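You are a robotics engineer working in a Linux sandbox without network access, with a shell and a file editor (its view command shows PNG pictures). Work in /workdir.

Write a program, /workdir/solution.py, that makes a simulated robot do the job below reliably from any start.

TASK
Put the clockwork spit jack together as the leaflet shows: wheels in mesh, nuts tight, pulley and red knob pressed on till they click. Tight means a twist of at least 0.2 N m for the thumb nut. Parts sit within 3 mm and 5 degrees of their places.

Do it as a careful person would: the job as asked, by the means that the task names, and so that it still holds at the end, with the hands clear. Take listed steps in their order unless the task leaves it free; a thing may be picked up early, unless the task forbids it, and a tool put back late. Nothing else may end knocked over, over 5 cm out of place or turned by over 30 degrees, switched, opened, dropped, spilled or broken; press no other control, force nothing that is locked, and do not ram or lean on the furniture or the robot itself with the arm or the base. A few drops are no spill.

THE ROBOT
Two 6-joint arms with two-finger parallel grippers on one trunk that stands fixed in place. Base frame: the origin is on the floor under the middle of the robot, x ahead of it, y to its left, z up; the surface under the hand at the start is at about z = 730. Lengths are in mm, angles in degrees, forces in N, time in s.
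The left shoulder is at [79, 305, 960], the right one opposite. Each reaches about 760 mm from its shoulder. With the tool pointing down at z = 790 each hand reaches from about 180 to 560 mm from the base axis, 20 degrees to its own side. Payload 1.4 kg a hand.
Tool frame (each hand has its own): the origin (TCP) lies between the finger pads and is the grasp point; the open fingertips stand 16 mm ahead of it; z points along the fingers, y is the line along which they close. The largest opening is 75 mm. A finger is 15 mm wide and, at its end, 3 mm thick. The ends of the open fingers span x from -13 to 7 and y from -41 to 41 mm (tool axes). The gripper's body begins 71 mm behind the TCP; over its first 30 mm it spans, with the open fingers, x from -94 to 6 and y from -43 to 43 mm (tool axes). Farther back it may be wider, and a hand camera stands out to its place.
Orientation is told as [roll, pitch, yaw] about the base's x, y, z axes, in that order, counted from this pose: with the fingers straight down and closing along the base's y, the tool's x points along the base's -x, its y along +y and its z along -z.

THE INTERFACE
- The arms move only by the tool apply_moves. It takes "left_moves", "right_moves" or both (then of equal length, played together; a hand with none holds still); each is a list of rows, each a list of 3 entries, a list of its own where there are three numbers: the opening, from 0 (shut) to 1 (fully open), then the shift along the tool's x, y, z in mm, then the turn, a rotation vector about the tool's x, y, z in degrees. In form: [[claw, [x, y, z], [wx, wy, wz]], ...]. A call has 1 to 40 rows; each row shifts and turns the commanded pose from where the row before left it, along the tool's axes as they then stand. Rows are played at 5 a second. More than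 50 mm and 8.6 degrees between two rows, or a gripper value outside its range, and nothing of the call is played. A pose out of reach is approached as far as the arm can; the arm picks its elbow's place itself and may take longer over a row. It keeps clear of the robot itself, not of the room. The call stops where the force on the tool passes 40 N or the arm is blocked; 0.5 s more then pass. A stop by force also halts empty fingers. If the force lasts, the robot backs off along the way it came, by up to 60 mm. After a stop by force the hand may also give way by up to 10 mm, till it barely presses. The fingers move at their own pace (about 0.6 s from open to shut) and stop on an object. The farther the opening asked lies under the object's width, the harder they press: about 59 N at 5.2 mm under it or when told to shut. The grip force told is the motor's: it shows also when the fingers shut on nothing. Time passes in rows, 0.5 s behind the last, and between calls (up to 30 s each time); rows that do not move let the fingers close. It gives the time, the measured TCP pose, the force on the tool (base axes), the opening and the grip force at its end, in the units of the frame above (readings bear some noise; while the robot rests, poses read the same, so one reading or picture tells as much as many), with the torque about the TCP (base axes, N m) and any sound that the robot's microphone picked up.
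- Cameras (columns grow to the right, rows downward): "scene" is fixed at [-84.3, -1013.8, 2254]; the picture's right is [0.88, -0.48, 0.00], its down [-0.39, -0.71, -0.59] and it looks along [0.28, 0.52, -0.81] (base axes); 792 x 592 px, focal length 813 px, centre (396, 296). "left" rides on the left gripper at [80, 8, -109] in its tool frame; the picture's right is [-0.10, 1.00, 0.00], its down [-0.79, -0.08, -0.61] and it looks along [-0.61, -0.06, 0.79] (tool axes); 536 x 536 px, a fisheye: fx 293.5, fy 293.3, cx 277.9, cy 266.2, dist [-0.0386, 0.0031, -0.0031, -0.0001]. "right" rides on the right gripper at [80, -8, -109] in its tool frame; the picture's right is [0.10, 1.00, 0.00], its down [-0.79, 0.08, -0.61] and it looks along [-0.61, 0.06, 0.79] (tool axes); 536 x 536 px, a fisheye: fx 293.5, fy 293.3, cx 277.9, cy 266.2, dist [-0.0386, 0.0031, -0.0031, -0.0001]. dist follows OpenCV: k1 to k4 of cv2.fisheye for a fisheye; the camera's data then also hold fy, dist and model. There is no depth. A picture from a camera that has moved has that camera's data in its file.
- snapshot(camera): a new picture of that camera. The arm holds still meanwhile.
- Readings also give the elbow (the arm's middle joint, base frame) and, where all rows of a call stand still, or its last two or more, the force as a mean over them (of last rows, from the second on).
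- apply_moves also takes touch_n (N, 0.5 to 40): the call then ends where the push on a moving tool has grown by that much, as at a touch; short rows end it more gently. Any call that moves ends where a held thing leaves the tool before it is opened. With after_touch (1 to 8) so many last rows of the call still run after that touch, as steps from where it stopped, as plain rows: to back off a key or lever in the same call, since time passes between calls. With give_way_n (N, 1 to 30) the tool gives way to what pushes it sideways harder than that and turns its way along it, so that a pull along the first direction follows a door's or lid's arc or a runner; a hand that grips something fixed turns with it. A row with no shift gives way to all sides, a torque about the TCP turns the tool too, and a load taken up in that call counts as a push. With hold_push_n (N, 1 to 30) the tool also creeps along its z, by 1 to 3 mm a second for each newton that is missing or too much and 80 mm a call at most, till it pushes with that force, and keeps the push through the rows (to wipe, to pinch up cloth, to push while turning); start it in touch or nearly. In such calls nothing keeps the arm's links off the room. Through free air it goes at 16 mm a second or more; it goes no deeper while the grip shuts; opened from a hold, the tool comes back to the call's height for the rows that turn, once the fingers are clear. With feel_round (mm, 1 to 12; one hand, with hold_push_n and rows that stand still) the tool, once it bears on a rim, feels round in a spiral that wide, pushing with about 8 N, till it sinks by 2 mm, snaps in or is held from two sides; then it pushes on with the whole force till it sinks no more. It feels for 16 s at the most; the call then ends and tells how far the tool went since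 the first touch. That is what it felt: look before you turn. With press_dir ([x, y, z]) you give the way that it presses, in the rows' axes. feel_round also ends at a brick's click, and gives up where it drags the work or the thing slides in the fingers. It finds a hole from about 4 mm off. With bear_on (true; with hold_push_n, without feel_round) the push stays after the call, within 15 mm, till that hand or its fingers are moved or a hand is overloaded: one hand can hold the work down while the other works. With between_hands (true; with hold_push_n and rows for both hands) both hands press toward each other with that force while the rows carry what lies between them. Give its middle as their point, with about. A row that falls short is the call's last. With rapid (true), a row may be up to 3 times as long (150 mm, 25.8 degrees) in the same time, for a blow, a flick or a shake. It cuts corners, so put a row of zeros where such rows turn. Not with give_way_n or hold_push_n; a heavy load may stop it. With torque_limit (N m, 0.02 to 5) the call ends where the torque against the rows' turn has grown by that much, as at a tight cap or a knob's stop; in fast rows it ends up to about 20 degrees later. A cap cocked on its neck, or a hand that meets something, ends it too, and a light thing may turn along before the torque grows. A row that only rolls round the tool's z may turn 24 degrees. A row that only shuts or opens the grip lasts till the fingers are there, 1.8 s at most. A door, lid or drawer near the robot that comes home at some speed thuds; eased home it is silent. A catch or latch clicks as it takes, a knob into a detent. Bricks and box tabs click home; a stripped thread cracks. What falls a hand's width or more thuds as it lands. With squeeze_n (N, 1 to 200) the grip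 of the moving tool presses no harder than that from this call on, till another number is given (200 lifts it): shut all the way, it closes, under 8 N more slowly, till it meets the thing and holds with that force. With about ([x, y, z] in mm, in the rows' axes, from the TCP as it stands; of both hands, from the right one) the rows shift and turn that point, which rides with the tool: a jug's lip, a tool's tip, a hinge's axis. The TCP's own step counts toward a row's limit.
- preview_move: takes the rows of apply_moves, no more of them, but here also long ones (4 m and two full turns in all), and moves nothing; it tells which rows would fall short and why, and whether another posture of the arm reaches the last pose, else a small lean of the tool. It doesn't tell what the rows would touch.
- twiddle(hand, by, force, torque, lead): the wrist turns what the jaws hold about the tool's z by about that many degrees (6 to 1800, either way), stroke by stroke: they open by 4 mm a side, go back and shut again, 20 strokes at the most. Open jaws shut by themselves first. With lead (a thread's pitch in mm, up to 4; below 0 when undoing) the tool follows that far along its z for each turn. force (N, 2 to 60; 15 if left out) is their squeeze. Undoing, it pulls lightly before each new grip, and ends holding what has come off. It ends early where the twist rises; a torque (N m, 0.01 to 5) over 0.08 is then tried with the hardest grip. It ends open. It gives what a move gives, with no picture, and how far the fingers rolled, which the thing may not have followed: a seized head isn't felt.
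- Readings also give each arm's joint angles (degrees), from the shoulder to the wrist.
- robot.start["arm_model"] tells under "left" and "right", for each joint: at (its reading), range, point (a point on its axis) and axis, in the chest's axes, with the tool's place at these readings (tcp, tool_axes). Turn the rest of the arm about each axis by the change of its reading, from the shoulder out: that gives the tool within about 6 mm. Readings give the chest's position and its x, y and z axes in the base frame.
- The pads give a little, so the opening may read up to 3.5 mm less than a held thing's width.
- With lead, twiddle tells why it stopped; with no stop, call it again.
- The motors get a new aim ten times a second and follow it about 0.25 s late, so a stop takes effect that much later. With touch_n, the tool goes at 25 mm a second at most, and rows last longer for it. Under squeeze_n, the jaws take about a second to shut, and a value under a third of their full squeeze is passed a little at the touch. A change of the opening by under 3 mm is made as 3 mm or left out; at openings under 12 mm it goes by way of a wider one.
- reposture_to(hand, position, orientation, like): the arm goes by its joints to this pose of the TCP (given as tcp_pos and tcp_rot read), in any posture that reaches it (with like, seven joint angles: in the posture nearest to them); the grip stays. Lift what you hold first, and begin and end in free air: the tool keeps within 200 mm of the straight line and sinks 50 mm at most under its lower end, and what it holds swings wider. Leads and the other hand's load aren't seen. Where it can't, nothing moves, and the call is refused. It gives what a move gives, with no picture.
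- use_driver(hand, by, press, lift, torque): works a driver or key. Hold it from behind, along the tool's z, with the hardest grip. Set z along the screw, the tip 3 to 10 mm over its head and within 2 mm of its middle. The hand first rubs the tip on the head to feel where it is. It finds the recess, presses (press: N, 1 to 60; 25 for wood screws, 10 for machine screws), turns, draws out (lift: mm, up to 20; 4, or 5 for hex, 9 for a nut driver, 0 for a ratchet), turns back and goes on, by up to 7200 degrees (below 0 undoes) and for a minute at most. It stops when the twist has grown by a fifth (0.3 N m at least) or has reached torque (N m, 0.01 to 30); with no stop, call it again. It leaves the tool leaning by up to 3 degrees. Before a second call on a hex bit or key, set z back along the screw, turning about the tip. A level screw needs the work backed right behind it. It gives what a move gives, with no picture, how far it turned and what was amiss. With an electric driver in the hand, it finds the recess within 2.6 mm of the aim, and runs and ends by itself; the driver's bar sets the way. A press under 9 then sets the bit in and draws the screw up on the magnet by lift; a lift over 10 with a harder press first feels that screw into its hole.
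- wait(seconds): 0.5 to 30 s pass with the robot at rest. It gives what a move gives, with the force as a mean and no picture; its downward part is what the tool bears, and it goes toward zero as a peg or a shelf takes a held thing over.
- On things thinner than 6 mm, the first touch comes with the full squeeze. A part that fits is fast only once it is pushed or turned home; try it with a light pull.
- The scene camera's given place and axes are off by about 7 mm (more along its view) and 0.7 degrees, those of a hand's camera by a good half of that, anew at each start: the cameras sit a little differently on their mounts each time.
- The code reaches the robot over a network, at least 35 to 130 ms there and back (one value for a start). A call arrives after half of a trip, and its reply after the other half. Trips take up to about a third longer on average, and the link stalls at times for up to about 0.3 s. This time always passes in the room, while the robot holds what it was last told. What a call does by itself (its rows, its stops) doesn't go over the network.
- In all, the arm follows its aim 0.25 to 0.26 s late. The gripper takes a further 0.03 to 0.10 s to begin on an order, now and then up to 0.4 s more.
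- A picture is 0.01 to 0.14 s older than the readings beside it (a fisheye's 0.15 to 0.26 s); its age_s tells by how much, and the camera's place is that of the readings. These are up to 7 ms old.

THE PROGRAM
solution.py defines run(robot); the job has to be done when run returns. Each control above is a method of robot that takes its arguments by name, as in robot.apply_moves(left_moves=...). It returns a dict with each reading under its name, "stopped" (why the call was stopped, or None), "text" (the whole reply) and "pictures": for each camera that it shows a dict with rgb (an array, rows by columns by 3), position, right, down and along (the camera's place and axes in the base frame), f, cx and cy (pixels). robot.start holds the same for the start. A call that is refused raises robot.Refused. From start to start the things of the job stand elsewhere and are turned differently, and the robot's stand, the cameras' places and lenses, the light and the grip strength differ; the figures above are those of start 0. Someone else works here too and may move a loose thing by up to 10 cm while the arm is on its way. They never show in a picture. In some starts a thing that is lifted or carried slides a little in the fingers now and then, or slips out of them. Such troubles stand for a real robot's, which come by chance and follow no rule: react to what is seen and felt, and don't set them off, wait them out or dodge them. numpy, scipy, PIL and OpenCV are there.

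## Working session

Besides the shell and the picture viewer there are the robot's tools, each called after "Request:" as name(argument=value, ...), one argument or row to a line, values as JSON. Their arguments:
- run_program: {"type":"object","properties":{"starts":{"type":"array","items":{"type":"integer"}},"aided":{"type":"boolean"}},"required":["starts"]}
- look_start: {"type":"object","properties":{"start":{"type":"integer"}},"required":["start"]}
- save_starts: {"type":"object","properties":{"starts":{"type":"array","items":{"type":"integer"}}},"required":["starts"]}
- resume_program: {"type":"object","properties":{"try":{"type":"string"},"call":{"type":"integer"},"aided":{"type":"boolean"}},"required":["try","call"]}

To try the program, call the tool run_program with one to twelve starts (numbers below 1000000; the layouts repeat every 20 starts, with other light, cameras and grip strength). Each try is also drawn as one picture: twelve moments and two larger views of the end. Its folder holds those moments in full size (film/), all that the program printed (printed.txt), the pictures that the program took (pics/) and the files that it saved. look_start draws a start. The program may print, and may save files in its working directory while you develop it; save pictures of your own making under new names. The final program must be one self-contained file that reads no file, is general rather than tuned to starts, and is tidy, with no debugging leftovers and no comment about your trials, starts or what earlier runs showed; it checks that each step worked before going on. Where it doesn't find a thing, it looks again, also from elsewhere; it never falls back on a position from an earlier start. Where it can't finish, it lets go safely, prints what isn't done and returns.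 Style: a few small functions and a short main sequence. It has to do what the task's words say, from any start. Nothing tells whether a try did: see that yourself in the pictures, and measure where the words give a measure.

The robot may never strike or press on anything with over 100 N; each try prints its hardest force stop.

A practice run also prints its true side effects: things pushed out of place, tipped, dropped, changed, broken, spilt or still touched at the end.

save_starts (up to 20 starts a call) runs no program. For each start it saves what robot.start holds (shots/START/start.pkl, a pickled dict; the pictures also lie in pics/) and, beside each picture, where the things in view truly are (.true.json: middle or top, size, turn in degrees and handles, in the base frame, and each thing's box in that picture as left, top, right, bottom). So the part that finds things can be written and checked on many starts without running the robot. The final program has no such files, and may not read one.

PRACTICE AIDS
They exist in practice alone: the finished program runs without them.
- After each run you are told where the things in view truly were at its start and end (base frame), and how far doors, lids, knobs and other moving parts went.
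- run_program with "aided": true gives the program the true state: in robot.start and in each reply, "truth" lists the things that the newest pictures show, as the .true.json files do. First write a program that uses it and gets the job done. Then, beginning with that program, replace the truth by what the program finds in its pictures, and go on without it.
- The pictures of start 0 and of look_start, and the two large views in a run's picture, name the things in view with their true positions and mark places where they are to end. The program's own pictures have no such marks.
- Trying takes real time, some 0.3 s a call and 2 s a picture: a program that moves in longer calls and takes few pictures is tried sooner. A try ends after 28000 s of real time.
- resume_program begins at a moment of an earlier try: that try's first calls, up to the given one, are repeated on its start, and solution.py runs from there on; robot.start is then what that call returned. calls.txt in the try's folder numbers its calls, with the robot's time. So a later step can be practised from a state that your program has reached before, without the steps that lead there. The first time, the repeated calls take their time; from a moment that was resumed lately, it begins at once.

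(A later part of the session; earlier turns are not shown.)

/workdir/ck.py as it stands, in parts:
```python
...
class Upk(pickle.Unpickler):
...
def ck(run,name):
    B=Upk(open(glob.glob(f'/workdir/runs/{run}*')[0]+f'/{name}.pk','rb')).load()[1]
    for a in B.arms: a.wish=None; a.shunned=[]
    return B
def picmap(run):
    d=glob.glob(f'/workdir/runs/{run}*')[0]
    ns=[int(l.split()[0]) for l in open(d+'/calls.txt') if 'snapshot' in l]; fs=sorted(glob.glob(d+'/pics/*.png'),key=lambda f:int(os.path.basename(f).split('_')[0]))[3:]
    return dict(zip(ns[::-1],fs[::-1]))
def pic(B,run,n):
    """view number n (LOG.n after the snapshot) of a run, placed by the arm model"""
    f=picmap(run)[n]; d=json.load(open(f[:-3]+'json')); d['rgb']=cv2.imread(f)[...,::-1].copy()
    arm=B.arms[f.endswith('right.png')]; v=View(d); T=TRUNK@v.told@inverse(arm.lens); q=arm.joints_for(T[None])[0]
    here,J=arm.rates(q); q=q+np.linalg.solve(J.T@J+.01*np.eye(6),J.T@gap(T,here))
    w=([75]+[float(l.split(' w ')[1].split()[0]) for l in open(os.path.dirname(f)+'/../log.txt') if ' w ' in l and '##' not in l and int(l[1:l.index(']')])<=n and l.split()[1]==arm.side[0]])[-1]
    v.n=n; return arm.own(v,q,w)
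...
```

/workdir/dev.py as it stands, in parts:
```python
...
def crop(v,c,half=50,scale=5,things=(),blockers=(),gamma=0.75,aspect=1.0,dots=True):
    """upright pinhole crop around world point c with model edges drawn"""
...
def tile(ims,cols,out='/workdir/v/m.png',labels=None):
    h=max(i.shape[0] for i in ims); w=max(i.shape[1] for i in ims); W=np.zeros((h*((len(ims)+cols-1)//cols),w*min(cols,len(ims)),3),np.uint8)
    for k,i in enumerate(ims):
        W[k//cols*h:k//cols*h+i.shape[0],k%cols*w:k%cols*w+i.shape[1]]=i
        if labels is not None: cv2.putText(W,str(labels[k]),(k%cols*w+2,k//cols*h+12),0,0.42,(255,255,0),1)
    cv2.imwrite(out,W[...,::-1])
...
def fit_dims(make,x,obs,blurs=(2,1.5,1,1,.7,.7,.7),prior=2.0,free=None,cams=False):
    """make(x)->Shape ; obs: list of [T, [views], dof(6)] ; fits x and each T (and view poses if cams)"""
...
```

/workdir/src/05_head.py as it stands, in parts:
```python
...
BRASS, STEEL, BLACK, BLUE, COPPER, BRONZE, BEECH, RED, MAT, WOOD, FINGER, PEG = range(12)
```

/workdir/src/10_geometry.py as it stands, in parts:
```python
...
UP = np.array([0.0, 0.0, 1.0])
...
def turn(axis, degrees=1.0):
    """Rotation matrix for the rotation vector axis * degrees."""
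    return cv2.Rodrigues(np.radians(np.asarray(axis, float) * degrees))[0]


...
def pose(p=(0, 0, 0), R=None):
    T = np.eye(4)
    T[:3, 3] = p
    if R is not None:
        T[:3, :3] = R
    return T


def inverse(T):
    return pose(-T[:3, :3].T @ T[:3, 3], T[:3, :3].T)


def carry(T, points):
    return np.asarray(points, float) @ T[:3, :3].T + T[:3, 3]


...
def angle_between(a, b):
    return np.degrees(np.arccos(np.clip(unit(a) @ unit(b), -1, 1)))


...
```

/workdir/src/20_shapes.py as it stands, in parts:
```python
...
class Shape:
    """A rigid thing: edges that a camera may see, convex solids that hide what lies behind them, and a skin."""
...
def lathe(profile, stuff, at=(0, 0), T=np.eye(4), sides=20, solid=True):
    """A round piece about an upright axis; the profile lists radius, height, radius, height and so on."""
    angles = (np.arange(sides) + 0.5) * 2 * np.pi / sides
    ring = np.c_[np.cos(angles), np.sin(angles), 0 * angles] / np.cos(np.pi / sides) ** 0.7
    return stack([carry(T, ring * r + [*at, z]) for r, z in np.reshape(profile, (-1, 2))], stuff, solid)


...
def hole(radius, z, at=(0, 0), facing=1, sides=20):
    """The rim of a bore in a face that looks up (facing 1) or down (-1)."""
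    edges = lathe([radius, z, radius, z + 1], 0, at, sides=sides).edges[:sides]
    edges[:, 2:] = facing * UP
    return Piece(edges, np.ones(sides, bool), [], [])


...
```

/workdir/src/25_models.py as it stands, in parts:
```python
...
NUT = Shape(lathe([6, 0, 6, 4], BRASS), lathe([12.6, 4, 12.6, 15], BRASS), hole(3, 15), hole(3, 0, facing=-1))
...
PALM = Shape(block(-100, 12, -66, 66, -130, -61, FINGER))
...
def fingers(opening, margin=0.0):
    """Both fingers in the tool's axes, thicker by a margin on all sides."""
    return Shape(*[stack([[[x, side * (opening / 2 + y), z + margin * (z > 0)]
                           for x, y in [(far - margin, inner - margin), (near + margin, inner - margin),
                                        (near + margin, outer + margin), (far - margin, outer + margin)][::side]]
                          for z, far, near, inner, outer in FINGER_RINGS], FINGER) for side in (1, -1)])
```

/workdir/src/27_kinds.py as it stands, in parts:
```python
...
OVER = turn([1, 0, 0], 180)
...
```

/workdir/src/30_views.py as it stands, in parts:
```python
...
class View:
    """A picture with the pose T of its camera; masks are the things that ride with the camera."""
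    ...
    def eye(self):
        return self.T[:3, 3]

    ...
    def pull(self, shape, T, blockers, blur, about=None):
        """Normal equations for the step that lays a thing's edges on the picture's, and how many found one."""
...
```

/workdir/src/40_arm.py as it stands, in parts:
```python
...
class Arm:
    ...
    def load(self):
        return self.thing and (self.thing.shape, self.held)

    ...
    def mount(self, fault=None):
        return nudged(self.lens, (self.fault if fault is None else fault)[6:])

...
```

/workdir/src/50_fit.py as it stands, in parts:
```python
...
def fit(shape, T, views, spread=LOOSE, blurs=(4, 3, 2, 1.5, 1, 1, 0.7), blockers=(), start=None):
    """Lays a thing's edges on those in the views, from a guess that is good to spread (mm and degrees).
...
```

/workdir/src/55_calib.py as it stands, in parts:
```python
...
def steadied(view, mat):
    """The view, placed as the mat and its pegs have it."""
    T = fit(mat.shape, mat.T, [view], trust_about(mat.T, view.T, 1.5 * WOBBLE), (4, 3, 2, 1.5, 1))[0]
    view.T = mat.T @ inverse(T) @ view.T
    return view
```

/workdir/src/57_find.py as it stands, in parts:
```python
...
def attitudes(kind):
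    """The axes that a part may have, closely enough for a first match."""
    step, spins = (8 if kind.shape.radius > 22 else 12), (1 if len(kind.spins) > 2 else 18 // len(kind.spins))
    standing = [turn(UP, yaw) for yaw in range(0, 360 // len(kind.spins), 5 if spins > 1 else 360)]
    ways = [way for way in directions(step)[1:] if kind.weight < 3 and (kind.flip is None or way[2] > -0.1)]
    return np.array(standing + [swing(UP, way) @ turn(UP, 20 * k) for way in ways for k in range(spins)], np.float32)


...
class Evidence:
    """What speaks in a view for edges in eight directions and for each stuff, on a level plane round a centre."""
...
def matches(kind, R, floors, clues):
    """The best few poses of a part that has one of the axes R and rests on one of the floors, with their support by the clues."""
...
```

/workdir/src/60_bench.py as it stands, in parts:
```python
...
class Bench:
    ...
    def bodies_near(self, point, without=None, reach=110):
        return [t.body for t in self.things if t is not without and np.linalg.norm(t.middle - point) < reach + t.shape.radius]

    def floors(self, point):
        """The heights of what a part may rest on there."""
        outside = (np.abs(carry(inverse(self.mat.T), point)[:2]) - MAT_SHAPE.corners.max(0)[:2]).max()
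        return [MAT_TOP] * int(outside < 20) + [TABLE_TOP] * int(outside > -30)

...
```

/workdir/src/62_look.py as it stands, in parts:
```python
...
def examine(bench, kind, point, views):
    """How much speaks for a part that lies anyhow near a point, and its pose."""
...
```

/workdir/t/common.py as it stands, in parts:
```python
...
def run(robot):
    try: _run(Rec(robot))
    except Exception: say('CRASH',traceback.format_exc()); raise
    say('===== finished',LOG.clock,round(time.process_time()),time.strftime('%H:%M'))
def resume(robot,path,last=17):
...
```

View /workdir/v/m.png

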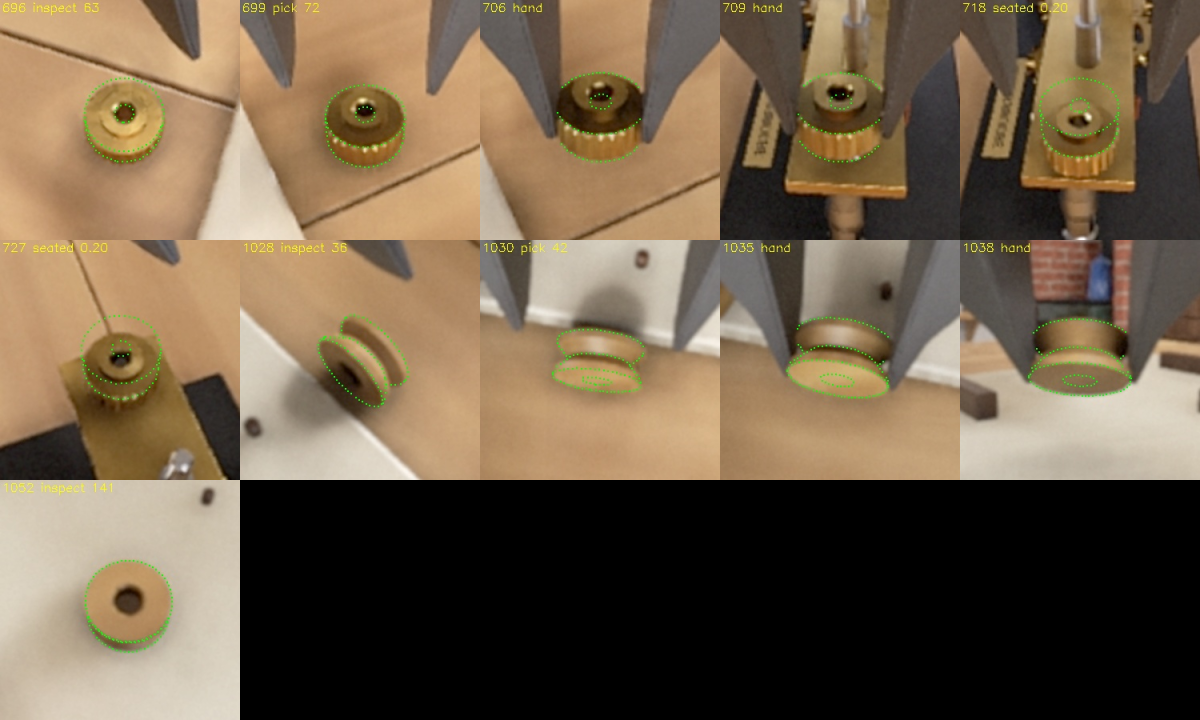

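```bash
cd /workdir && cat src/57_find*; cat src/30_views*
```

```text
# ---------------------------------------------------------------- telling the parts apart

# For each stuff, the mean of its tints against the mat's, and their spread.
TINTS = np.array([[(0.01, 0.66, -0.94, 1.8), (0.04, 0.17, 0.42, 0.7)], [(0.03, 0.04, -0.56, 2.1), (0.03, 0.10, 0.35, 0.6)],
                  [(0.05, 0.06, -1.70, 2.0), (0.08, 0.14, 0.37, 0.7)], [(-0.04, -0.19, -1.5, 1.3), (0.03, 0.06, 0.45, 0.7)],
                  [(0.48, 0.47, -1.28, 2.1), (0.10, 0.15, 0.30, 0.6)], [(0.11, 0.46, -0.99, 2.2), (0.04, 0.14, 0.42, 0.7)],
                  [(0.10, 0.44, -0.49, 1.4), (0.03, 0.06, 0.29, 0.6)], [(0.85, 0.06, -1.11, 2.4), (0.22, 0.09, 0.39, 0.6)],
                  [(0.00, 0.01, -0.10, 0.8), (0.02, 0.04, 0.25, 0.35)], [(0.11, 0.32, -0.42, 0.85), (0.04, 0.05, 0.24, 0.35)]], np.float32)
HALF, SHIFT = 50, 8    # the maps' half width in cells, and how many cells a match may shift
FACE_AREA = 8.0        # square millimetres of face that count like one millimetre of edge


def white_of(views, mat):
    """The mat's tints in the pictures of one camera."""
    points = carry(mat.T, [[x, y, 0] for x in range(-110, 111, 20) for y in range(-430, 431, 20)])
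    tints = np.concatenate([sample(view.tints(), view.project(points)[None])[0][view.sees(points)] for view in views])
    return np.median(tints, 0) * np.float32([1, 1, 1, 0])


@lru_cache(40)
def stuffs_in(view):
    """For every other pixel, how much speaks for each stuff, from -1 to 1; last, how likely it isn't mat or table."""
    tints = (view.tints() - view.arm.white)[::2, ::2]
    odds = np.dstack([1 / np.prod((1 + ((tints - mean) / spread) ** 2 / 5) ** 3 * spread, 2) for mean, spread in TINTS])
    odds /= odds.sum(2, keepdims=True)
    parts = odds[..., :MAT].sum(2)
    odds[..., STEEL] += 0.06 * odds[..., [WOOD, BEECH, BRONZE]].sum(2)    # it may mirror the table
    clues = np.dstack([np.clip(np.log(odds[..., :MAT] + 1e-6) / 2.5 + 1, -1, 1), parts])
    return (100 * clues).astype(np.int8)


def pick_out(image, pixels):
    column, row = np.clip(pixels.round().astype(int), 0, len(image) - 1).transpose(-1, *range(pixels.ndim - 1))
    return image[row, column]


def clutter(views, grid, bodies):
    """How surely something besides the bodies stands on each point of a level grid."""
    points = grid[:, :, None] + np.outer([-6, 6, 20, 34, 44], UP)
    pixels, votes, voters = np.indices((268, 268)).T.reshape(-1, 2) * 2.0, 0, 0
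    for view in views:
        free = view.sees(view.eye + 900 * view.rays(pixels), bodies[1:]).reshape(268, 268).astype(np.uint8)
        column, row = (view.trace(*bodies[0], spacing=1.5)[1] / 2).round().astype(int).T
        free[row, column] = 0
        at = view.project(points) / 2
        weight = pick_out(cv2.erode(free, np.ones((5, 5))), at) * np.clip((400 - np.linalg.norm(points - view.eye, axis=-1)) / 100, 0, 1)
        votes, voters = votes + weight * pick_out(stuffs_in(view)[..., -1], at) / 100, voters + weight
    share = cv2.GaussianBlur(votes, (0, 0), 1.2) / (cv2.GaussianBlur(voters, (0, 0), 1.2) + 0.5)
    return cv2.GaussianBlur(np.maximum(share.max(2), 1.3 * share.mean(2)), (0, 0), 1)


def directions(step):
    """Unit vectors all round, about so many degrees apart."""
    tilts = np.linspace(0, 180, 2 * round(90 / step) + 1)
    return np.array([turn(UP, azimuth) @ turn([0, 1, 0], tilt)[:, 2] for tilt in tilts
                     for azimuth in np.linspace(0, 360, int(360 / step * np.sin(np.radians(tilt))) + 1, endpoint=False)])


SIGHTS = directions(14)


@cache
def attitudes(kind):
    """The axes that a part may have, closely enough for a first match."""
    step, spins = (8 if kind.shape.radius > 22 else 12), (1 if len(kind.spins) > 2 else 18 // len(kind.spins))
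    standing = [turn(UP, yaw) for yaw in range(0, 360 // len(kind.spins), 5 if spins > 1 else 360)]
    ways = [way for way in directions(step)[1:] if kind.weight < 3 and (kind.flip is None or way[2] > -0.1)]
    return np.array(standing + [swing(UP, way) @ turn(UP, 20 * k) for way in ways for k in range(spins)], np.float32)


@cache
def looks(kind):
    """From each of the SIGHTS: points on the part's edges and their directions, points on its faces and their stuffs, and what each counts."""
    shape, found = kind.shape, []
    for way in SIGHTS:
        eye, step = shape.middle + 300 * way, shape.radius / 12
        points, along = shape.outline(np.eye(4), eye, step)
        shown = shape.cast(np.eye(4), eye, unit(points - eye))[0] > np.linalg.norm(points - eye, axis=1) - 0.8
        rays = unit(shape.middle + (np.indices((25, 25, 1)).T.reshape(-1, 3) - [12, 12, 0]) @ swing(UP, way).T * step - eye)
        depth, stuff = shape.cast(np.eye(4), eye, rays)
        edge, face = (np.flatnonzero(ok)[np.linspace(0, ok.sum() - 1, count).astype(int)] for ok, count in ((shown, 56), (stuff >= 0, 28)))
        found.append((np.vstack([points[edge], eye + rays[face] * depth[face, None]]), along[edge], stuff[face],
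                      [shown.sum() * step / 56, (stuff >= 0).sum() * step ** 2 / 28 / FACE_AREA]))
    return [np.array(column, np.float32) for column in zip(*found)]


class Evidence:
    """What speaks in a view for edges in eight directions and for each stuff, on a level plane round a centre."""

    def __init__(self, view, centre, blockers, cell=1.6):
        self.eye, self.centre, self.cell = view.eye.astype(np.float32), centre, cell
        picture, grid = top_view(view, centre[:2] - (HALF + 0.25) * cell, centre[:2] + (HALF - 0.5) * cell, centre[2], cell / 2)
        slopes, grid, angles = slopes_of(picture), grid[::2, ::2] + [cell / 4, cell / 4, 0], np.arange(8) * np.pi / 4
        across = np.maximum(2 * slopes @ np.float32([np.cos(angles), -np.sin(angles)]) - np.linalg.norm(slopes, axis=2, keepdims=True), 0)
        edges = cv2.resize(cv2.GaussianBlur(across / (across + 3.5 ** 2), (0, 0), 0.9), grid.shape[:2], interpolation=cv2.INTER_AREA)
        edges = 2 * (edges - 0.7 * cv2.GaussianBlur(edges, (0, 0), 2.5)) - 0.2
        free = view.sees((1.2 * grid - 0.2 * view.eye).reshape(-1, 3), blockers).reshape(*grid.shape[:2], 1)
        maps = np.dstack([60 * edges, 0.6 * pick_out(stuffs_in(view), view.project(grid) / 2)[..., :MAT]]) * free
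        self.windows = sliding_window_view(maps.transpose(2, 0, 1).astype(np.int8, order="C"), (2 * SHIFT + 1,) * 2, (1, 2))

    def support(self, kind, poses):
        """For each pose and each level shift of it, how many millimetres of edge, or their worth in faces, bear it out."""
        poses = poses.astype(np.float32)
        R, eye, centre = poses[:, :3, :3], self.eye, self.centre
        sights = (np.einsum("nji,nj->ni", R, eye - poses[:, :3, 3]) - kind.shape.middle) @ SIGHTS.T
        points, along, stuff, worth = (column[sights.argmax(1)] for column in looks(kind))
        rays, along = carry_all(poses, points) - eye, along @ R.transpose(0, 2, 1)
        slant = rays[..., :2] / (rays[..., 2:] + 1e-6)
        cells = (eye[:2] + slant * (centre[2] - eye[2]) - centre[:2]) / self.cell + (HALF - SHIFT + 0.5)
        cells = np.clip(cells, 0, 2 * (HALF - SHIFT) - 1).astype(int)
        along = along[..., :2] - slant[:, :along.shape[1]] * along[..., 2:]
        channel = np.c_[np.round(np.arctan2(along[..., 1], along[..., 0]) * 8 / np.pi) % 8, 8 + stuff].astype(int)
        parts = np.split(self.windows[channel, cells[..., 0], cells[..., 1]], [along.shape[1]], 1)
        return sum(part.sum(1, dtype=np.int16) * (worth[:, k, None, None] / 60) for k, part in enumerate(parts))


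def cell_for(kind):
    return max(1.6, kind.shape.radius / 32)


def matches(kind, R, floors, clues):
    """The best few poses of a part that has one of the axes R and rests on one of the floors, with their support by the clues."""
    poses = np.tile(np.eye(4, dtype=np.float32), (len(floors), len(R), 1, 1))
    poses[..., :3, :3], poses[..., :2, 3] = R, clues[0].centre[:2] - (R @ kind.shape.middle)[:, :2]
    poses[..., 2, 3] = np.subtract.outer(floors, (R[:, 2] @ kind.shape.corners.T).min(1))
    poses, scores = poses.reshape(-1, 4, 4), 0
    for k, clue in enumerate(clues):
        scores = scores + np.concatenate([clue.support(kind, part) for part in np.array_split(poses, len(poses) // 300 + 1)])
        best = np.argsort(-scores.max((1, 2)))[:max(30, len(poses) // (4 if k else 1))]
        poses, scores = poses[best], scores[best]
    shifts = np.transpose(np.unravel_index(scores.reshape(len(poses), -1).argmax(1), scores.shape[1:])) - SHIFT
    poses[:, :2, 3] += shifts * clues[0].cell
    return poses.astype(float), scores.max((1, 2)) / len(clues)


def recognise(kind, R, centre, floors, views, blockers):
    """How much speaks for a part near the centre, and its likeliest pose; R are the axes to begin from."""
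    clues, guesses, best = [Evidence(view, centre, blockers, cell_for(kind)) for view in views], [], (0.0, None)
    for T in matches(kind, R, floors, clues)[0]:
        if all((np.array(kind.apart(T, other)) > (3, 20)).any() or upright(T, 1) != upright(other, 1) for other in guesses):
            guesses.append(T)
    for guess in guesses[:5] + [T for T in guesses[5:] if upright(T, 1)][:1]:
        tilt = 0.3 if upright(guess, 1) else 8 if len(views) > 1 else 2
        T, share, _ = fit(kind.shape, guess, views, np.array([3, 3, 0.7 + tilt / 10, tilt, tilt, 8]), (3, 2, 1.5, 1, 1, 1), blockers)
        borne = np.mean([clue.support(kind, T[None])[0, SHIFT, SHIFT] for clue in clues])
        usual = 1.15 if upright(guess, 1) else 1 if T[2, 2] > -0.3 or kind.flip is not None else 0.9
        best = max(best, (share * borne * usual, kind.nearest(T, guess)), key=lambda b: b[0])
    return best


def best_views(views, point, count=6):
    """The views that show a point nearest and from the most sides."""
    around = point + 22 * np.vstack([np.eye(3), -np.eye(3)])
    merits = {view: view.sees(around).mean() ** 2 / np.linalg.norm(view.eye - point) ** 2 for view in views}
    chosen = []
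    while len(chosen) < count and max(merits.values(), default=0) > 450 ** -2:
        chosen.append(max(merits, key=merits.get))
        merits = {view: merit * min(1, 0.5 + angle_between(view.eye - point, chosen[-1].eye - point) / 60) for view, merit in merits.items() if view not in chosen}
    return chosen
# ---------------------------------------------------------------- pictures

class View:
    """A picture with the pose T of its camera; masks are the things that ride with the camera."""

    def __init__(self, picture, T=None):
        self.rgb = picture["rgb"]
        self.focal = np.array([picture["f"], picture.get("fy", picture["f"])])
        self.centre = np.array([picture["cx"], picture["cy"]])
        self.dist = picture.get("dist")
        axes = np.array([picture["right"], picture["down"], picture["along"]]).T
        self.told = pose(picture["position"], Rotation.from_matrix(axes).as_matrix())
        self.T = self.told if T is None else T
        self.masks = []

    @property
    @lru_cache(14)
    def slopes(self):
        return slopes_of(self.rgb)

    def tints(self):
        """Redness, yellowness, brightness and grain at each pixel, all as logarithms."""
        red, green, blue = cv2.split(np.log(cv2.GaussianBlur(self.rgb.astype(np.float32), (0, 0), 0.8) + 8))
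        grain = cv2.GaussianBlur(np.log(np.sqrt(np.linalg.norm(self.slopes, axis=2)) + 1), (0, 0), 1.5)
        return np.dstack([red - green - 0.38 * (green - blue), green - blue, (red + green + blue) / 3, grain])

    @property
    def eye(self):
        return self.T[:3, 3]

    def stretch(self, angle):
        return np.polyval([*self.dist[::-1], 1], angle * angle)

    def project(self, points):
        v = (points - self.eye) @ self.T[:3, :3]
        if self.dist is None:
            return v[..., :2] / v[..., 2:] * self.focal + self.centre
        side = np.maximum(np.hypot(v[..., 0], v[..., 1]), 1e-9)
        angle = np.minimum(np.arctan2(side, v[..., 2]), 1.5)
        return v[..., :2] * (angle * self.stretch(angle) / side)[..., None] * self.focal + self.centre

    def rays(self, pixels):
        flat = (pixels - self.centre) / self.focal
        if self.dist is None:
            return unit(np.concatenate([flat, np.ones_like(flat[..., :1])], -1)) @ self.T[:3, :3].T
        angle = bent = np.maximum(np.linalg.norm(flat, axis=-1, keepdims=True), 1e-9)
        for _ in range(5):
            angle = bent / self.stretch(angle)
        return np.concatenate([flat * np.sin(angle) / bent, np.cos(angle)], -1) @ self.T[:3, :3].T

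    def inside(self, pixels, border=4):
        ok = ((pixels > border) & (pixels < np.array(self.rgb.shape[1::-1]) - border)).all(-1)
        return ok if self.dist is None else ok & (np.linalg.norm(pixels - self.centre, axis=-1) < LENS_CIRCLE - border)

    def sees(self, points, blockers=()):
        """Which points are in the picture and not behind one of the blockers, which are (shape, pose) pairs."""
        ok = self.inside(self.project(points))
        far = np.linalg.norm(points - self.eye, axis=1)
        rays = (points - self.eye) / far[:, None]
        for shape, T in [(s, self.T @ M) for s, M in self.masks] + list(blockers):
            ok[ok] = shape.cast(T, self.eye, rays[ok])[0] > far[ok] - 0.8
        return ok

    def trace(self, shape, T, blockers=(), spacing=3.0):
        """Points on the visible edges of a thing, their pixels, the normals there, and the pixels moved per mm."""
        size = np.linalg.norm(carry(T, shape.middle) - self.eye) / self.focal[0]
        points, along = shape.outline(T, self.eye, spacing * size)
        ok = self.sees(points, [(shape, T), *blockers])
        points, along = points[ok], along[ok]
        pixels = self.project(points)
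        rates = self.project(points + 0.01 * np.eye(3)[:, None]) * 100 - pixels * 100
        normals = unit(np.einsum("kni,nk->ni", rates, along))[:, ::-1] * [1, -1]
        return points, pixels, normals, np.einsum("kni,ni->nk", rates, normals)

    def edges_near(self, pixels, normals, reach):
        """Along each normal: the offsets in pixels of like-turned edges, and how clear they are (0 to 1)."""
        steps = np.arange(-reach - 1, reach + 2.0)
        slopes = sample(self.slopes, pixels[:, None] + normals[:, None] * steps[:, None])
        twice = np.c_[normals[:, 0] ** 2 - normals[:, 1] ** 2, 2 * normals[:, 0] * normals[:, 1]]
        across = np.sqrt(np.maximum(2 * np.einsum("nsi,ni->ns", slopes, twice) - np.linalg.norm(slopes, axis=2), 0))
        before, here, after = across[:, :-2], across[:, 1:-1], across[:, 2:]
        peak = (here > before) & (here >= after)
        shift = 0.5 * (before - after) / np.minimum(before + after - 2 * here, -1e-6)
        return steps[1:-1] + np.where(peak, shift, 0), np.where(peak, here ** 2 / (here ** 2 + 4.0 ** 2), 0)

    def pull(self, shape, T, blockers, blur, about=None):
        """Normal equations for the step that lays a thing's edges on the picture's, and how many found one."""
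        points, pixels, normals, rates = self.trace(shape, T, blockers)
        if len(points) < 4:
            return np.zeros((6, 6)), np.zeros(6), 0.0, 0
        offsets, clear = self.edges_near(pixels, normals, int(3 * blur + 1))
        odds = clear * np.exp(-0.5 * (offsets / blur) ** 2)
        weight = odds.sum(1) / (odds.sum(1) + 0.25)
        miss = (odds * offsets).sum(1) / (odds.sum(1) + 1e-9)
        J = np.c_[rates, np.radians(np.cross(points - (T[:3, 3] if about is None else about), rates))]
        scaled = J.T * weight / (2 * blur) ** 2
        return scaled @ J, scaled @ miss, odds.max(1).sum(), len(points)


def slopes_of(rgb):
    """Squared colour slope at each pixel, as a vector at twice the slope's angle."""
    soft = cv2.GaussianBlur(rgb.astype(np.float32), (0, 0), 0.6)
    gx, gy = (cv2.Scharr(soft, -1, *way, scale=1 / 32) for way in ((1, 0), (0, 1)))
    return np.dstack([(gx * gx - gy * gy).mean(2), 2 * (gx * gy).mean(2)])


def sample(image, pixels):
    return cv2.remap(image, pixels.astype(np.float32), None, cv2.INTER_LINEAR, borderMode=cv2.BORDER_REPLICATE)
```

```bash
cd /workdir && sed -n 1,122p src/20_shapes.py | cut -c1-170; grep -h -E "## inspect (thumb|pulley|ratchet|red|pawl|key|bell)" runs/03[12]*/log.txt -H | sed 's/runs.//; s/.log.txt:/ /' | sed -E 's/([0-9]\.[0-9])[0-9]+/\1/g' | head -50
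```

```text
# ---------------------------------------------------------------- shapes of things

Piece = namedtuple("Piece", "edges sharp solids patches")    # an edge: its ends and the normals of both its faces


class Shape:
    """A rigid thing: edges that a camera may see, convex solids that hide what lies behind them, and a skin."""

    def __init__(self, *pieces):
        self.edges, self.sharp = np.concatenate([p.edges for p in pieces]), np.concatenate([p.sharp for p in pieces])
        self.patches, solids = [q for p in pieces for q in p.patches], [s for p in pieces for s in p.solids]
        self.planes = np.concatenate([planes for planes, _ in solids])
        self.first = np.cumsum([0] + [len(planes) for planes, _ in solids[:-1]])
        self.stuff = np.array([stuff for _, stuff in solids])
        self.corners = self.edges[:, 0]
        self.middle = (self.corners.min(0) + self.corners.max(0)) / 2
        self.radius = np.linalg.norm(self.corners - self.middle, axis=1).max()

    def placed(self, T):
        """The thing as a piece of a larger one."""
        edges = self.edges @ T[:3, :3].T + np.outer([1, 1, 0, 0], T[:3, 3])
        solids = zip(np.split(self.planes * [1, 1, 1, -1] @ inverse(T) * [1, 1, 1, -1], self.first[1:]), self.stuff)
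        return Piece(edges, self.sharp, list(solids), carry(T, self.patches))

    def distance(self, points):
        """About how far points in the thing's own axes lie outside it."""
        heights = self.planes[:, :3].astype(np.float32) @ points.T.astype(np.float32) - self.planes[:, 3:].astype(np.float32)
        return np.maximum.reduceat(heights, self.first).min(0)

    @cache
    def skin(self, spacing):
        """Points all over the surface, about so far apart."""
        def between(a, b):
            return np.linspace(a, b, int(np.linalg.norm(b - a, axis=-1).max() / spacing) + 2)

        points = np.concatenate([self.corners, *[between(*between(*patch).transpose(1, 0, 2)).reshape(-1, 3) for patch in self.patches]])
        return points[np.unique(np.round(points / spacing) @ [1, 2e3, 4e6], return_index=True)[1]].astype(np.float32)

    def outline(self, T, eye, spacing):
        """Points and directions along the edges that face the eye, about one to each spacing."""
        a, b, n1, n2 = self.edges.transpose(1, 0, 2)
        look = carry(inverse(T), eye) - a
        one, two = (look * n1).sum(1) > 0, (look * n2).sum(1) > 0
        shown = (one != two) | (self.sharp & one)
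        a, step = a[shown], (b - a)[shown]
        ends = np.cumsum(np.linalg.norm(np.cross(step, unit(look[shown])), axis=1))
        at = np.arange(spacing / 2, ends[-1], spacing)
        i = np.searchsorted(ends, at)
        share = 1 - (ends[i] - at) / np.diff(np.r_[0, ends])[i]
        return carry(T, a[i] + step[i] * share[:, None]), unit(step[i]) @ T[:3, :3].T

    def cast(self, T, eye, rays):
        """How far each ray from the eye goes till it meets the thing (inf if never), and the stuff it meets."""
        eye, rays = carry(inverse(T), eye), rays @ T[:3, :3]
        depth, stuff = np.full(len(rays), np.inf), np.full(len(rays), -1)
        near = np.linalg.norm(np.cross(rays, self.middle - eye), axis=1) < self.radius
        if near.any():
            rate = (self.planes[:, :3] @ rays[near].T).astype(np.float32) + np.float32(1e-9)
            reach = (self.planes[:, 3] - self.planes[:, :3] @ eye).astype(np.float32)[:, None] / rate
            enter = np.maximum.reduceat(np.where(rate < 0, reach, 0), self.first)
            leave = np.minimum.reduceat(np.where(rate > 0, reach, np.inf), self.first)
            enter[enter >= leave] = np.inf
            depth[near] = enter.min(0)
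            stuff[near] = np.where(np.isfinite(depth[near]), self.stuff[enter.argmin(0)], -1)
        return depth, stuff


def stack(rings, stuff, solid=True):
    """A piece whose skin runs through rings of points, from below to above, each counter-clockwise."""
    rings = np.asarray(rings, float)
    beside = np.roll(rings, -1, 1)
    sides = unit(np.cross(beside[1:] - rings[:-1], rings[1:] - beside[:-1]))
    lids = [unit(np.cross(r, np.roll(r, -1, 0)).sum(0)) for r in rings]
    faces = np.concatenate([[np.tile(-lids[0], (rings.shape[1], 1))], sides, [np.tile(lids[-1], (rings.shape[1], 1))]])
    edges = np.concatenate([np.stack([rings, beside, faces[:-1], faces[1:]], 2).reshape(-1, 4, 3),
                            np.stack([rings[:-1], rings[1:], np.roll(sides, 1, 1), sides], 2).reshape(-1, 4, 3)])
    solids = []
    for k in range(len(sides) if solid else 0):
        if (rings[k + 1].mean(0) - rings[k].mean(0)) @ lids[k] > 0.05:
            normals = np.vstack([sides[k], -lids[k], lids[k + 1]])
            solids.append((np.c_[normals, (rings[k:k + 2].reshape(-1, 3) @ normals.T).max(0)], stuff))
    closed = np.concatenate([0 * rings[:1] + rings[0].mean(0), rings, 0 * rings[:1] + rings[-1].mean(0)])
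    pairs = np.stack([closed, np.roll(closed, -1, 1)], 2)
    return Piece(edges, (edges[:, 2] * edges[:, 3]).sum(1) < 0.6, solids, np.stack([pairs[:-1], pairs[1:]], 2).reshape(-1, 2, 2, 3))


def lathe(profile, stuff, at=(0, 0), T=np.eye(4), sides=20, solid=True):
    """A round piece about an upright axis; the profile lists radius, height, radius, height and so on."""
    angles = (np.arange(sides) + 0.5) * 2 * np.pi / sides
    ring = np.c_[np.cos(angles), np.sin(angles), 0 * angles] / np.cos(np.pi / sides) ** 0.7
    return stack([carry(T, ring * r + [*at, z]) for r, z in np.reshape(profile, (-1, 2))], stuff, solid)


def slab(polygon, low, high, stuff, T=np.eye(4)):
    return stack([carry(T, [[x, y, z] for x, y in polygon]) for z in (low, high)], stuff)


def block(x0, x1, y0, y1, low, high, stuff, T=np.eye(4)):
    return slab([(x0, y0), (x1, y0), (x1, y1), (x0, y1)], low, high, stuff, T)


def hole(radius, z, at=(0, 0), facing=1, sides=20):
    """The rim of a bore in a face that looks up (facing 1) or down (-1)."""
    edges = lathe([radius, z, radius, z + 1], 0, at, sides=sides).edges[:sides]
    edges[:, 2:] = facing * UP
    return Piece(edges, np.ones(sides, bool), [], [])


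def rounded(piece):
    """A piece whose creases don't show."""
    return piece._replace(sharp=piece.sharp & False)


def unseen(piece):
    """A piece that takes up room, but whose edges are too ragged to look for."""
    return rounded(piece)._replace(edges=piece.edges * [[1], [1], [0], [0]])


def ring(major, minor, T, stuff):
    """A ring about T's z axis."""
    section = [[major + minor * np.cos(a), 0, -minor * np.sin(a)] for a in np.arange(8) * np.pi / 4]
    return rounded(stack([carry(T @ pose(R=turn(UP, angle)), section) for angle in range(0, 361, 24)], stuff))
031_start0 [98] ## inspect ratchet 39 ((1.9, 1.5), 48)
031_start13 [490] ## inspect thumb nut 57 ((1.1, 7.1), 32)
031_start13 [687] ## inspect thumb nut 61 ((2.2, 0.8), 28)
031_start17 [350] ## inspect thumb nut 37 ((1.4, 0.9), 48)
031_start17 [381] ## inspect thumb nut 50 ((8.9, 48.0), 0)
031_start17 [886] ## inspect key 79 ((0.8, 0.4), 0)
031_start17 [935] ## inspect pulley 62 ((0.7, 0.9), 34)
031_start17 [1025] ## inspect pulley 89 ((3.1, 14.9), 0)
031_start17 [1160] ## inspect red knob 21 ((2.6, 0.0), 0)
031_start6 [349] ## inspect thumb nut 64 ((0.9, 2.6), 34)
031_start6 [891] ## inspect bell 0 False
032_start0 [98] ## inspect ratchet 54 ((0.3, 1.1), 48)
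032_start0 [793] ## inspect thumb nut 70 ((8.1, 0.0), 0)
032_start0 [823] ## inspect thumb nut 0 False
032_start0 [841] ## inspect thumb nut 0 False
032_start3 [696] ## inspect thumb nut 63 ((1.2, 177.0), 0)
032_start5 [391] ## inspect thumb nut 24 ((2.5, 12.5), 99)
032_start5 [420] ## inspect thumb nut 47 ((3.0, 7.7), 91)
032_start5 [448] ## inspect thumb nut 102 ((4.5, 15.0), 0)
032_start5 [903] ## inspect ratchet 56 ((0.4, 3.3), 34)
032_start5 [1028] ## inspect pulley 36 ((0.6, 2.6), 90)
032_start5 [1052] ## inspect pulley 141 ((7.5, 29.9), 0)
032_start5 [1138] ## inspect pulley 154 ((6.3, 0.0), 0)
032_start5 [1225] ## inspect pulley 136 ((5.7, 14.9), 0)
032_start5 [1310] ## inspect pulley 132 ((5.9, 14.9), 0)
032_start5 [1392] ## inspect pulley 123 ((3.5, 0.0), 0)
032_start5 [1474] ## inspect pulley 149 ((1.5, 0.0), 0)
032_start5 [1559] ## inspect pulley 140 ((6.1, 14.9), 0)
032_start5 [1648] ## inspect pulley 151 ((2.1, 0.0), 0)
032_start5 [1737] ## inspect pulley 119 ((3.8, 0.0), 0)
032_start5 [1822] ## inspect pulley 137 ((5.6, 0.0), 0)
032_start5 [1908] ## inspect pulley 118 ((1.0, 0.0), 0)
032_start5 [1954] ## inspect pulley 134 ((1.9, 0.0), 0)
```

```bash
cd /workdir && cat >> ck.py <<'E'
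def ck_before(run,n):
    d=glob.glob(f'/workdir/runs/{run}')[0]; name=None
    for l in open(d+'/log.txt'):
        if '=====' in l and int(l[1:l.index(']')])<=n and 'finished' not in l: name=l.split()[3]
    return ck(run+'/..'[:0],name)
def ck(run,name):
    B=Upk(open((glob.glob(f'/workdir/runs/{run}')+glob.glob(f'/workdir/runs/{run}*'))[0]+f'/{name}.pk','rb')).load()[1]
    for a in B.arms: a.wish=None; a.shunned=[]
    return B
E
sed -i "s|d=glob.glob(f'/workdir/runs/{run}\*')\[0\]|d=sorted(glob.glob(f'/workdir/runs/{run}*'))[0]|" ck.py
cat > _s.py <<'E'
from ck import *
import re
cases=[]
for f in sorted(glob.glob('runs/03[12]*/log.txt')):
    for l in open(f):
        m=re.match(r'\[(\d+)\] ## inspect (thumb nut|pulley|ratchet|red knob) (\d+)',l)
        if m and int(m[3])>0 and int(m[1])<1230: cases.append((f.split('/')[1],int(m[1]),m[2]))
out=[]
for run,n,name in cases:
    B=ck_before(run,n); kind=[k for k in (nut,pulley,ratchet,knob) if k.name==name][0]
    vs=[steadied(v,B.mat) for v in [pic(B,run,k) for k in [k for k in sorted(picmap(run)) if k<=n][-4:]]]
    # the point all views look at
    A=0;b=0
    for v in vs:
        d=v.T[:3,:3]@turn([1,0,0],0)[:,2]; 
    x=cv2.imread(glob.glob(f'runs/{run}/x{n:04d}_inspect.jpg')[0])
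    c=np.array([[*v.eye[:2]] for v in vs]).mean(0)
    B.things=[t for t in B.things if t.kind is not kind or t.seat]
    best=(0,None)
    for dx,dy in product((-12,12,36,60),(-24,0,24)):
        p=np.r_[c+[dx,dy],748]; clues=[Evidence(v,p,B.bodies_near(p)) for v in vs]; P,s=matches(kind,attitudes(kind)[::3],B.floors(p),clues)
        if s[0]>best[0]: best=(s[0],carry(P[0],kind.shape.middle))
    merit,T=examine(B,kind,best[1],vs)
    print(run,n,name,round(merit),T is not None and round(angle_between(T[:3,2],UP)),flush=True)
    if T is not None:
        for v in vs: v.arm.robot=None; v.arm.picture=None; v.masks=[]
        out.append((run,n,name,T,[(v.rgb,v.T,v.focal,v.centre,v.dist,v.arm.white,v.width,v.arm.mount()) for v in vs]))
pickle.dump(out,open('v/flips.pk','wb'))
E
export OMP_NUM_THREADS=1 OPENBLAS_NUM_THREADS=1; time python3 _s.py
```

```text
031_start0 98 ratchet 46 48
031_start13 490 thumb nut 48 27
031_start13 687 thumb nut 56 31
031_start17 350 thumb nut 42 54
031_start17 381 thumb nut 63 0
031_start17 935 pulley 39 30
031_start17 1025 pulley 69 0
031_start17 1160 red knob 26 0
031_start6 349 thumb nut 71 34
032_start0 98 ratchet 47 48
032_start0 793 thumb nut 60 0
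032_start3 696 thumb nut 30 173
032_start5 391 thumb nut 24 90
032_start5 420 thumb nut 43 92
032_start5 448 thumb nut 90 0
032_start5 903 ratchet 25 144
032_start5 1028 pulley 26 79
032_start5 1052 pulley 134 179
032_start5 1138 pulley 147 0
032_start5 1225 pulley 130 0
real	0m26.977s
user	0m26.700s
sys	0m0.184s
```

```bash
cd /workdir && cat > flips.py <<'E'
from ck import *
def load():
    out=[]
    for run,n,name,T,raw in pickle.load(open('v/flips.pk','rb')):
        vs=[]
        for rgb,Tv,f,c,dist,white,width,mount in raw:
            v=View.__new__(View); v.rgb,v.T,v.focal,v.centre,v.dist=rgb,Tv,f,c,dist; v.arm=types.SimpleNamespace(white=white)
            v.masks=[(s,inverse(mount)) for s in (PALM,fingers(round(width),.7))]; vs.append(v)
        out.append((run,n,[k for k in (nut,pulley,ratchet,knob) if k.name==name][0],T,vs))
    return out
E
cat > _s.py <<'E'
from flips import *
ims=[];lab=[]
for run,n,kind,T,vs in load():
    if n in(1138,1225,793,381,1160,687): continue
    for v in vs: ims.append(crop(v,carry(T,kind.shape.middle),22,3.4,[],gamma=.6)); lab.append(f'{run[-2:]} {n}')
tile(ims,8,labels=lab)
E
python3 _s.py
```

```text
(no output)
```

View /workdir/v/m.png

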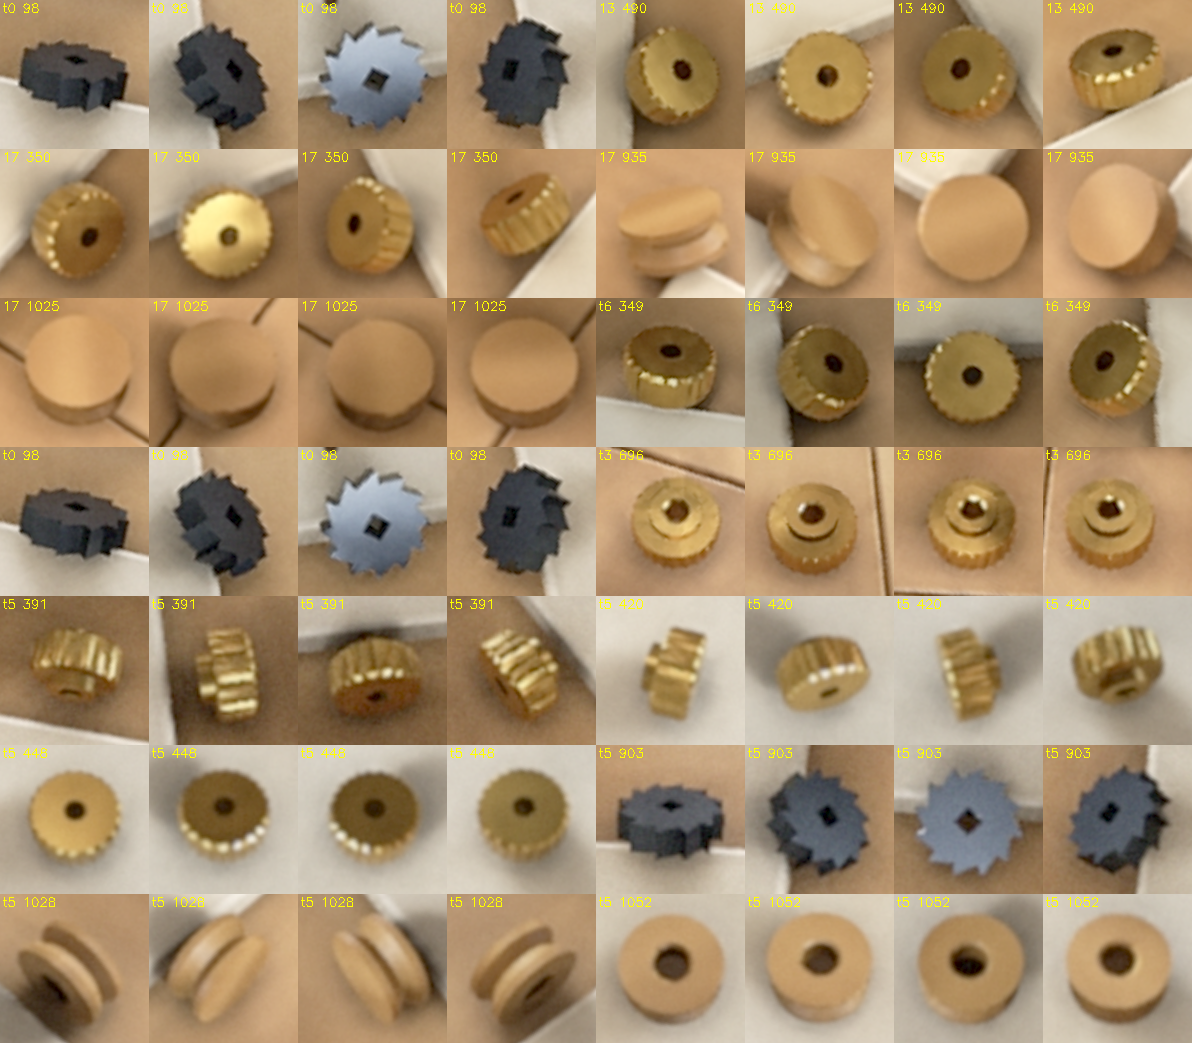

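```bash
cd /workdir && cat > _s.py <<'E'
from flips import *
WAIST={nut:9.5,pulley:6.5,ratchet:4.5,knob:7}
def score(kind,T,vs,th=.3):
    s=[]
    for v in vs:
        seen=fit(kind.shape,T,[v],np.array([1.5,1.5,1.5,4,4,4]),(2,1.5,1,1,.7,.7))[0]
        f,c=v.pull(kind.shape,seen,(),.7)[2:]; s.append(f-th*c)
    return np.array(s)
for run,n,kind,T,vs in load():
    if T[2,2]<-.5 : T=T@pose([0,0,2*WAIST[kind]],OVER)
    F=T@pose([0,0,2*WAIST[kind]],OVER); r=[]
    for P in T,F:
        c=[fit(kind.shape,P@pose(R=turn(UP,a)),vs,np.array([2,2,2,6,6,6]),(2,1.5,1,1))[0] for a in ((0,10,20) if kind is ratchet else (0,))]
        r.append(max((score(kind,Q,vs) for Q in c),key=sum))
    print(run,n,kind.name,round(angle_between(T[:3,2],UP)),r[0].round(),r[1].round(),(r[0]-r[1]).sum().round())
E
export OMP_NUM_THREADS=1 OPENBLAS_NUM_THREADS=1; python3 _s.py
```

```text
031_start0 98 ratchet 48 [19. 19. 26. 15.] [ 3.  0. -5. -5.] 87.0
031_start13 490 thumb nut 27 [12. 15. 11. 10.] [ 1. 13. -2.  8.] 28.0
031_start13 687 thumb nut 31 [17. 23. 28. 15.] [ 7.  7. 15.  2.] 51.0
031_start17 350 thumb nut 54 [ 6. 25. 14.  9.] [-11.   9.  -3.  -3.] 62.0
031_start17 381 thumb nut 0 [ 9. 26. 15.  7.] [-2. 13.  4. -3.] 43.0
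031_start17 935 pulley 30 [ 6. 11. 29. 31.] [ 4.  7. 21. 28.] 17.0
031_start17 1025 pulley 0 [35. 25. 33. 47.] [31. 21. 28. 41.] 18.0
031_start17 1160 red knob 0 [ 5. 10.  7. 10.] [ 3. 13.  4. 13.] -2.0
031_start6 349 thumb nut 34 [20. 19. 23. 25.] [11.  8. 18.  8.] 42.0
032_start0 98 ratchet 48 [20. 24. 27. 12.] [ 7.  0. -5. -2.] 83.0
032_start0 793 thumb nut 0 [19. 28. 25. 18.] [ 7. 13. 17. -6.] 58.0
032_start3 696 thumb nut 7 [22. 16. 13. 16.] [22. 17. 15.  3.] 10.0
032_start5 391 thumb nut 90 [ 3. 11.  4. -3.] [ 2.  8. -3. -2.] 10.0
032_start5 420 thumb nut 92 [ 9. 17.  6. 10.] [ 3.  4.  0. 13.] 22.0
032_start5 448 thumb nut 0 [21. 24. 27. 20.] [ 9. 11. 14. 15.] 44.0
032_start5 903 ratchet 36 [20. 22. 20. 20.] [ 2. -5. -8. -4.] 96.0
032_start5 1028 pulley 79 [4. 7. 2. 8.] [6. 5. 1. 9.] -1.0
032_start5 1052 pulley 1 [42. 32. 35. 48.] [45. 35. 41. 54.] -20.0
032_start5 1138 pulley 0 [44. 36. 34. 50.] [47. 41. 38. 57.] -17.0
032_start5 1225 pulley 0 [41. 28. 34. 51.] [42. 33. 38. 54.] -14.0
```

```bash
cd /workdir && cat > _s.py <<'E'
from flips import *
D=load(); ims=[]
def mk(x): return Shape(lathe([x[0],x[1],x[0],4],BRASS),lathe([x[2],4,x[2],x[3]],BRASS),hole(x[4],x[3]),hole(x[5],x[1],facing=-1))
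obs=[]
for run,n,kind,T,vs in D:
    if kind is nut and n in(696,420,391,448,349):
        for v in vs: obs.append([T.copy(),[v],[2,2,2,3,3,1]])
import inspect as I
print(I.getsource(fit_dims)[-500:] if 0 else '')
r=fit_dims(mk,[7,0,12.6,15,3,4],obs,blurs=(2,1.5,1,1,1,.7,.7,.7)); print(r)
x=r[0] if isinstance(r,tuple) else r
for o in obs[4:16]: ims.append(crop(o[1][0],carry(o[0],NUT.middle),18,8,[(mk(x),o[0])],gamma=.6))
tile(ims,4)
E
export OMP_NUM_THREADS=1 OPENBLAS_NUM_THREADS=1; python3 _s.py
```

```text
score 0.5373905969090133 sd [0.09 0.13 0.05 0.11 0.1  0.14]
[ 7.3  -0.29 12.64 14.98  3.08  3.88]
```

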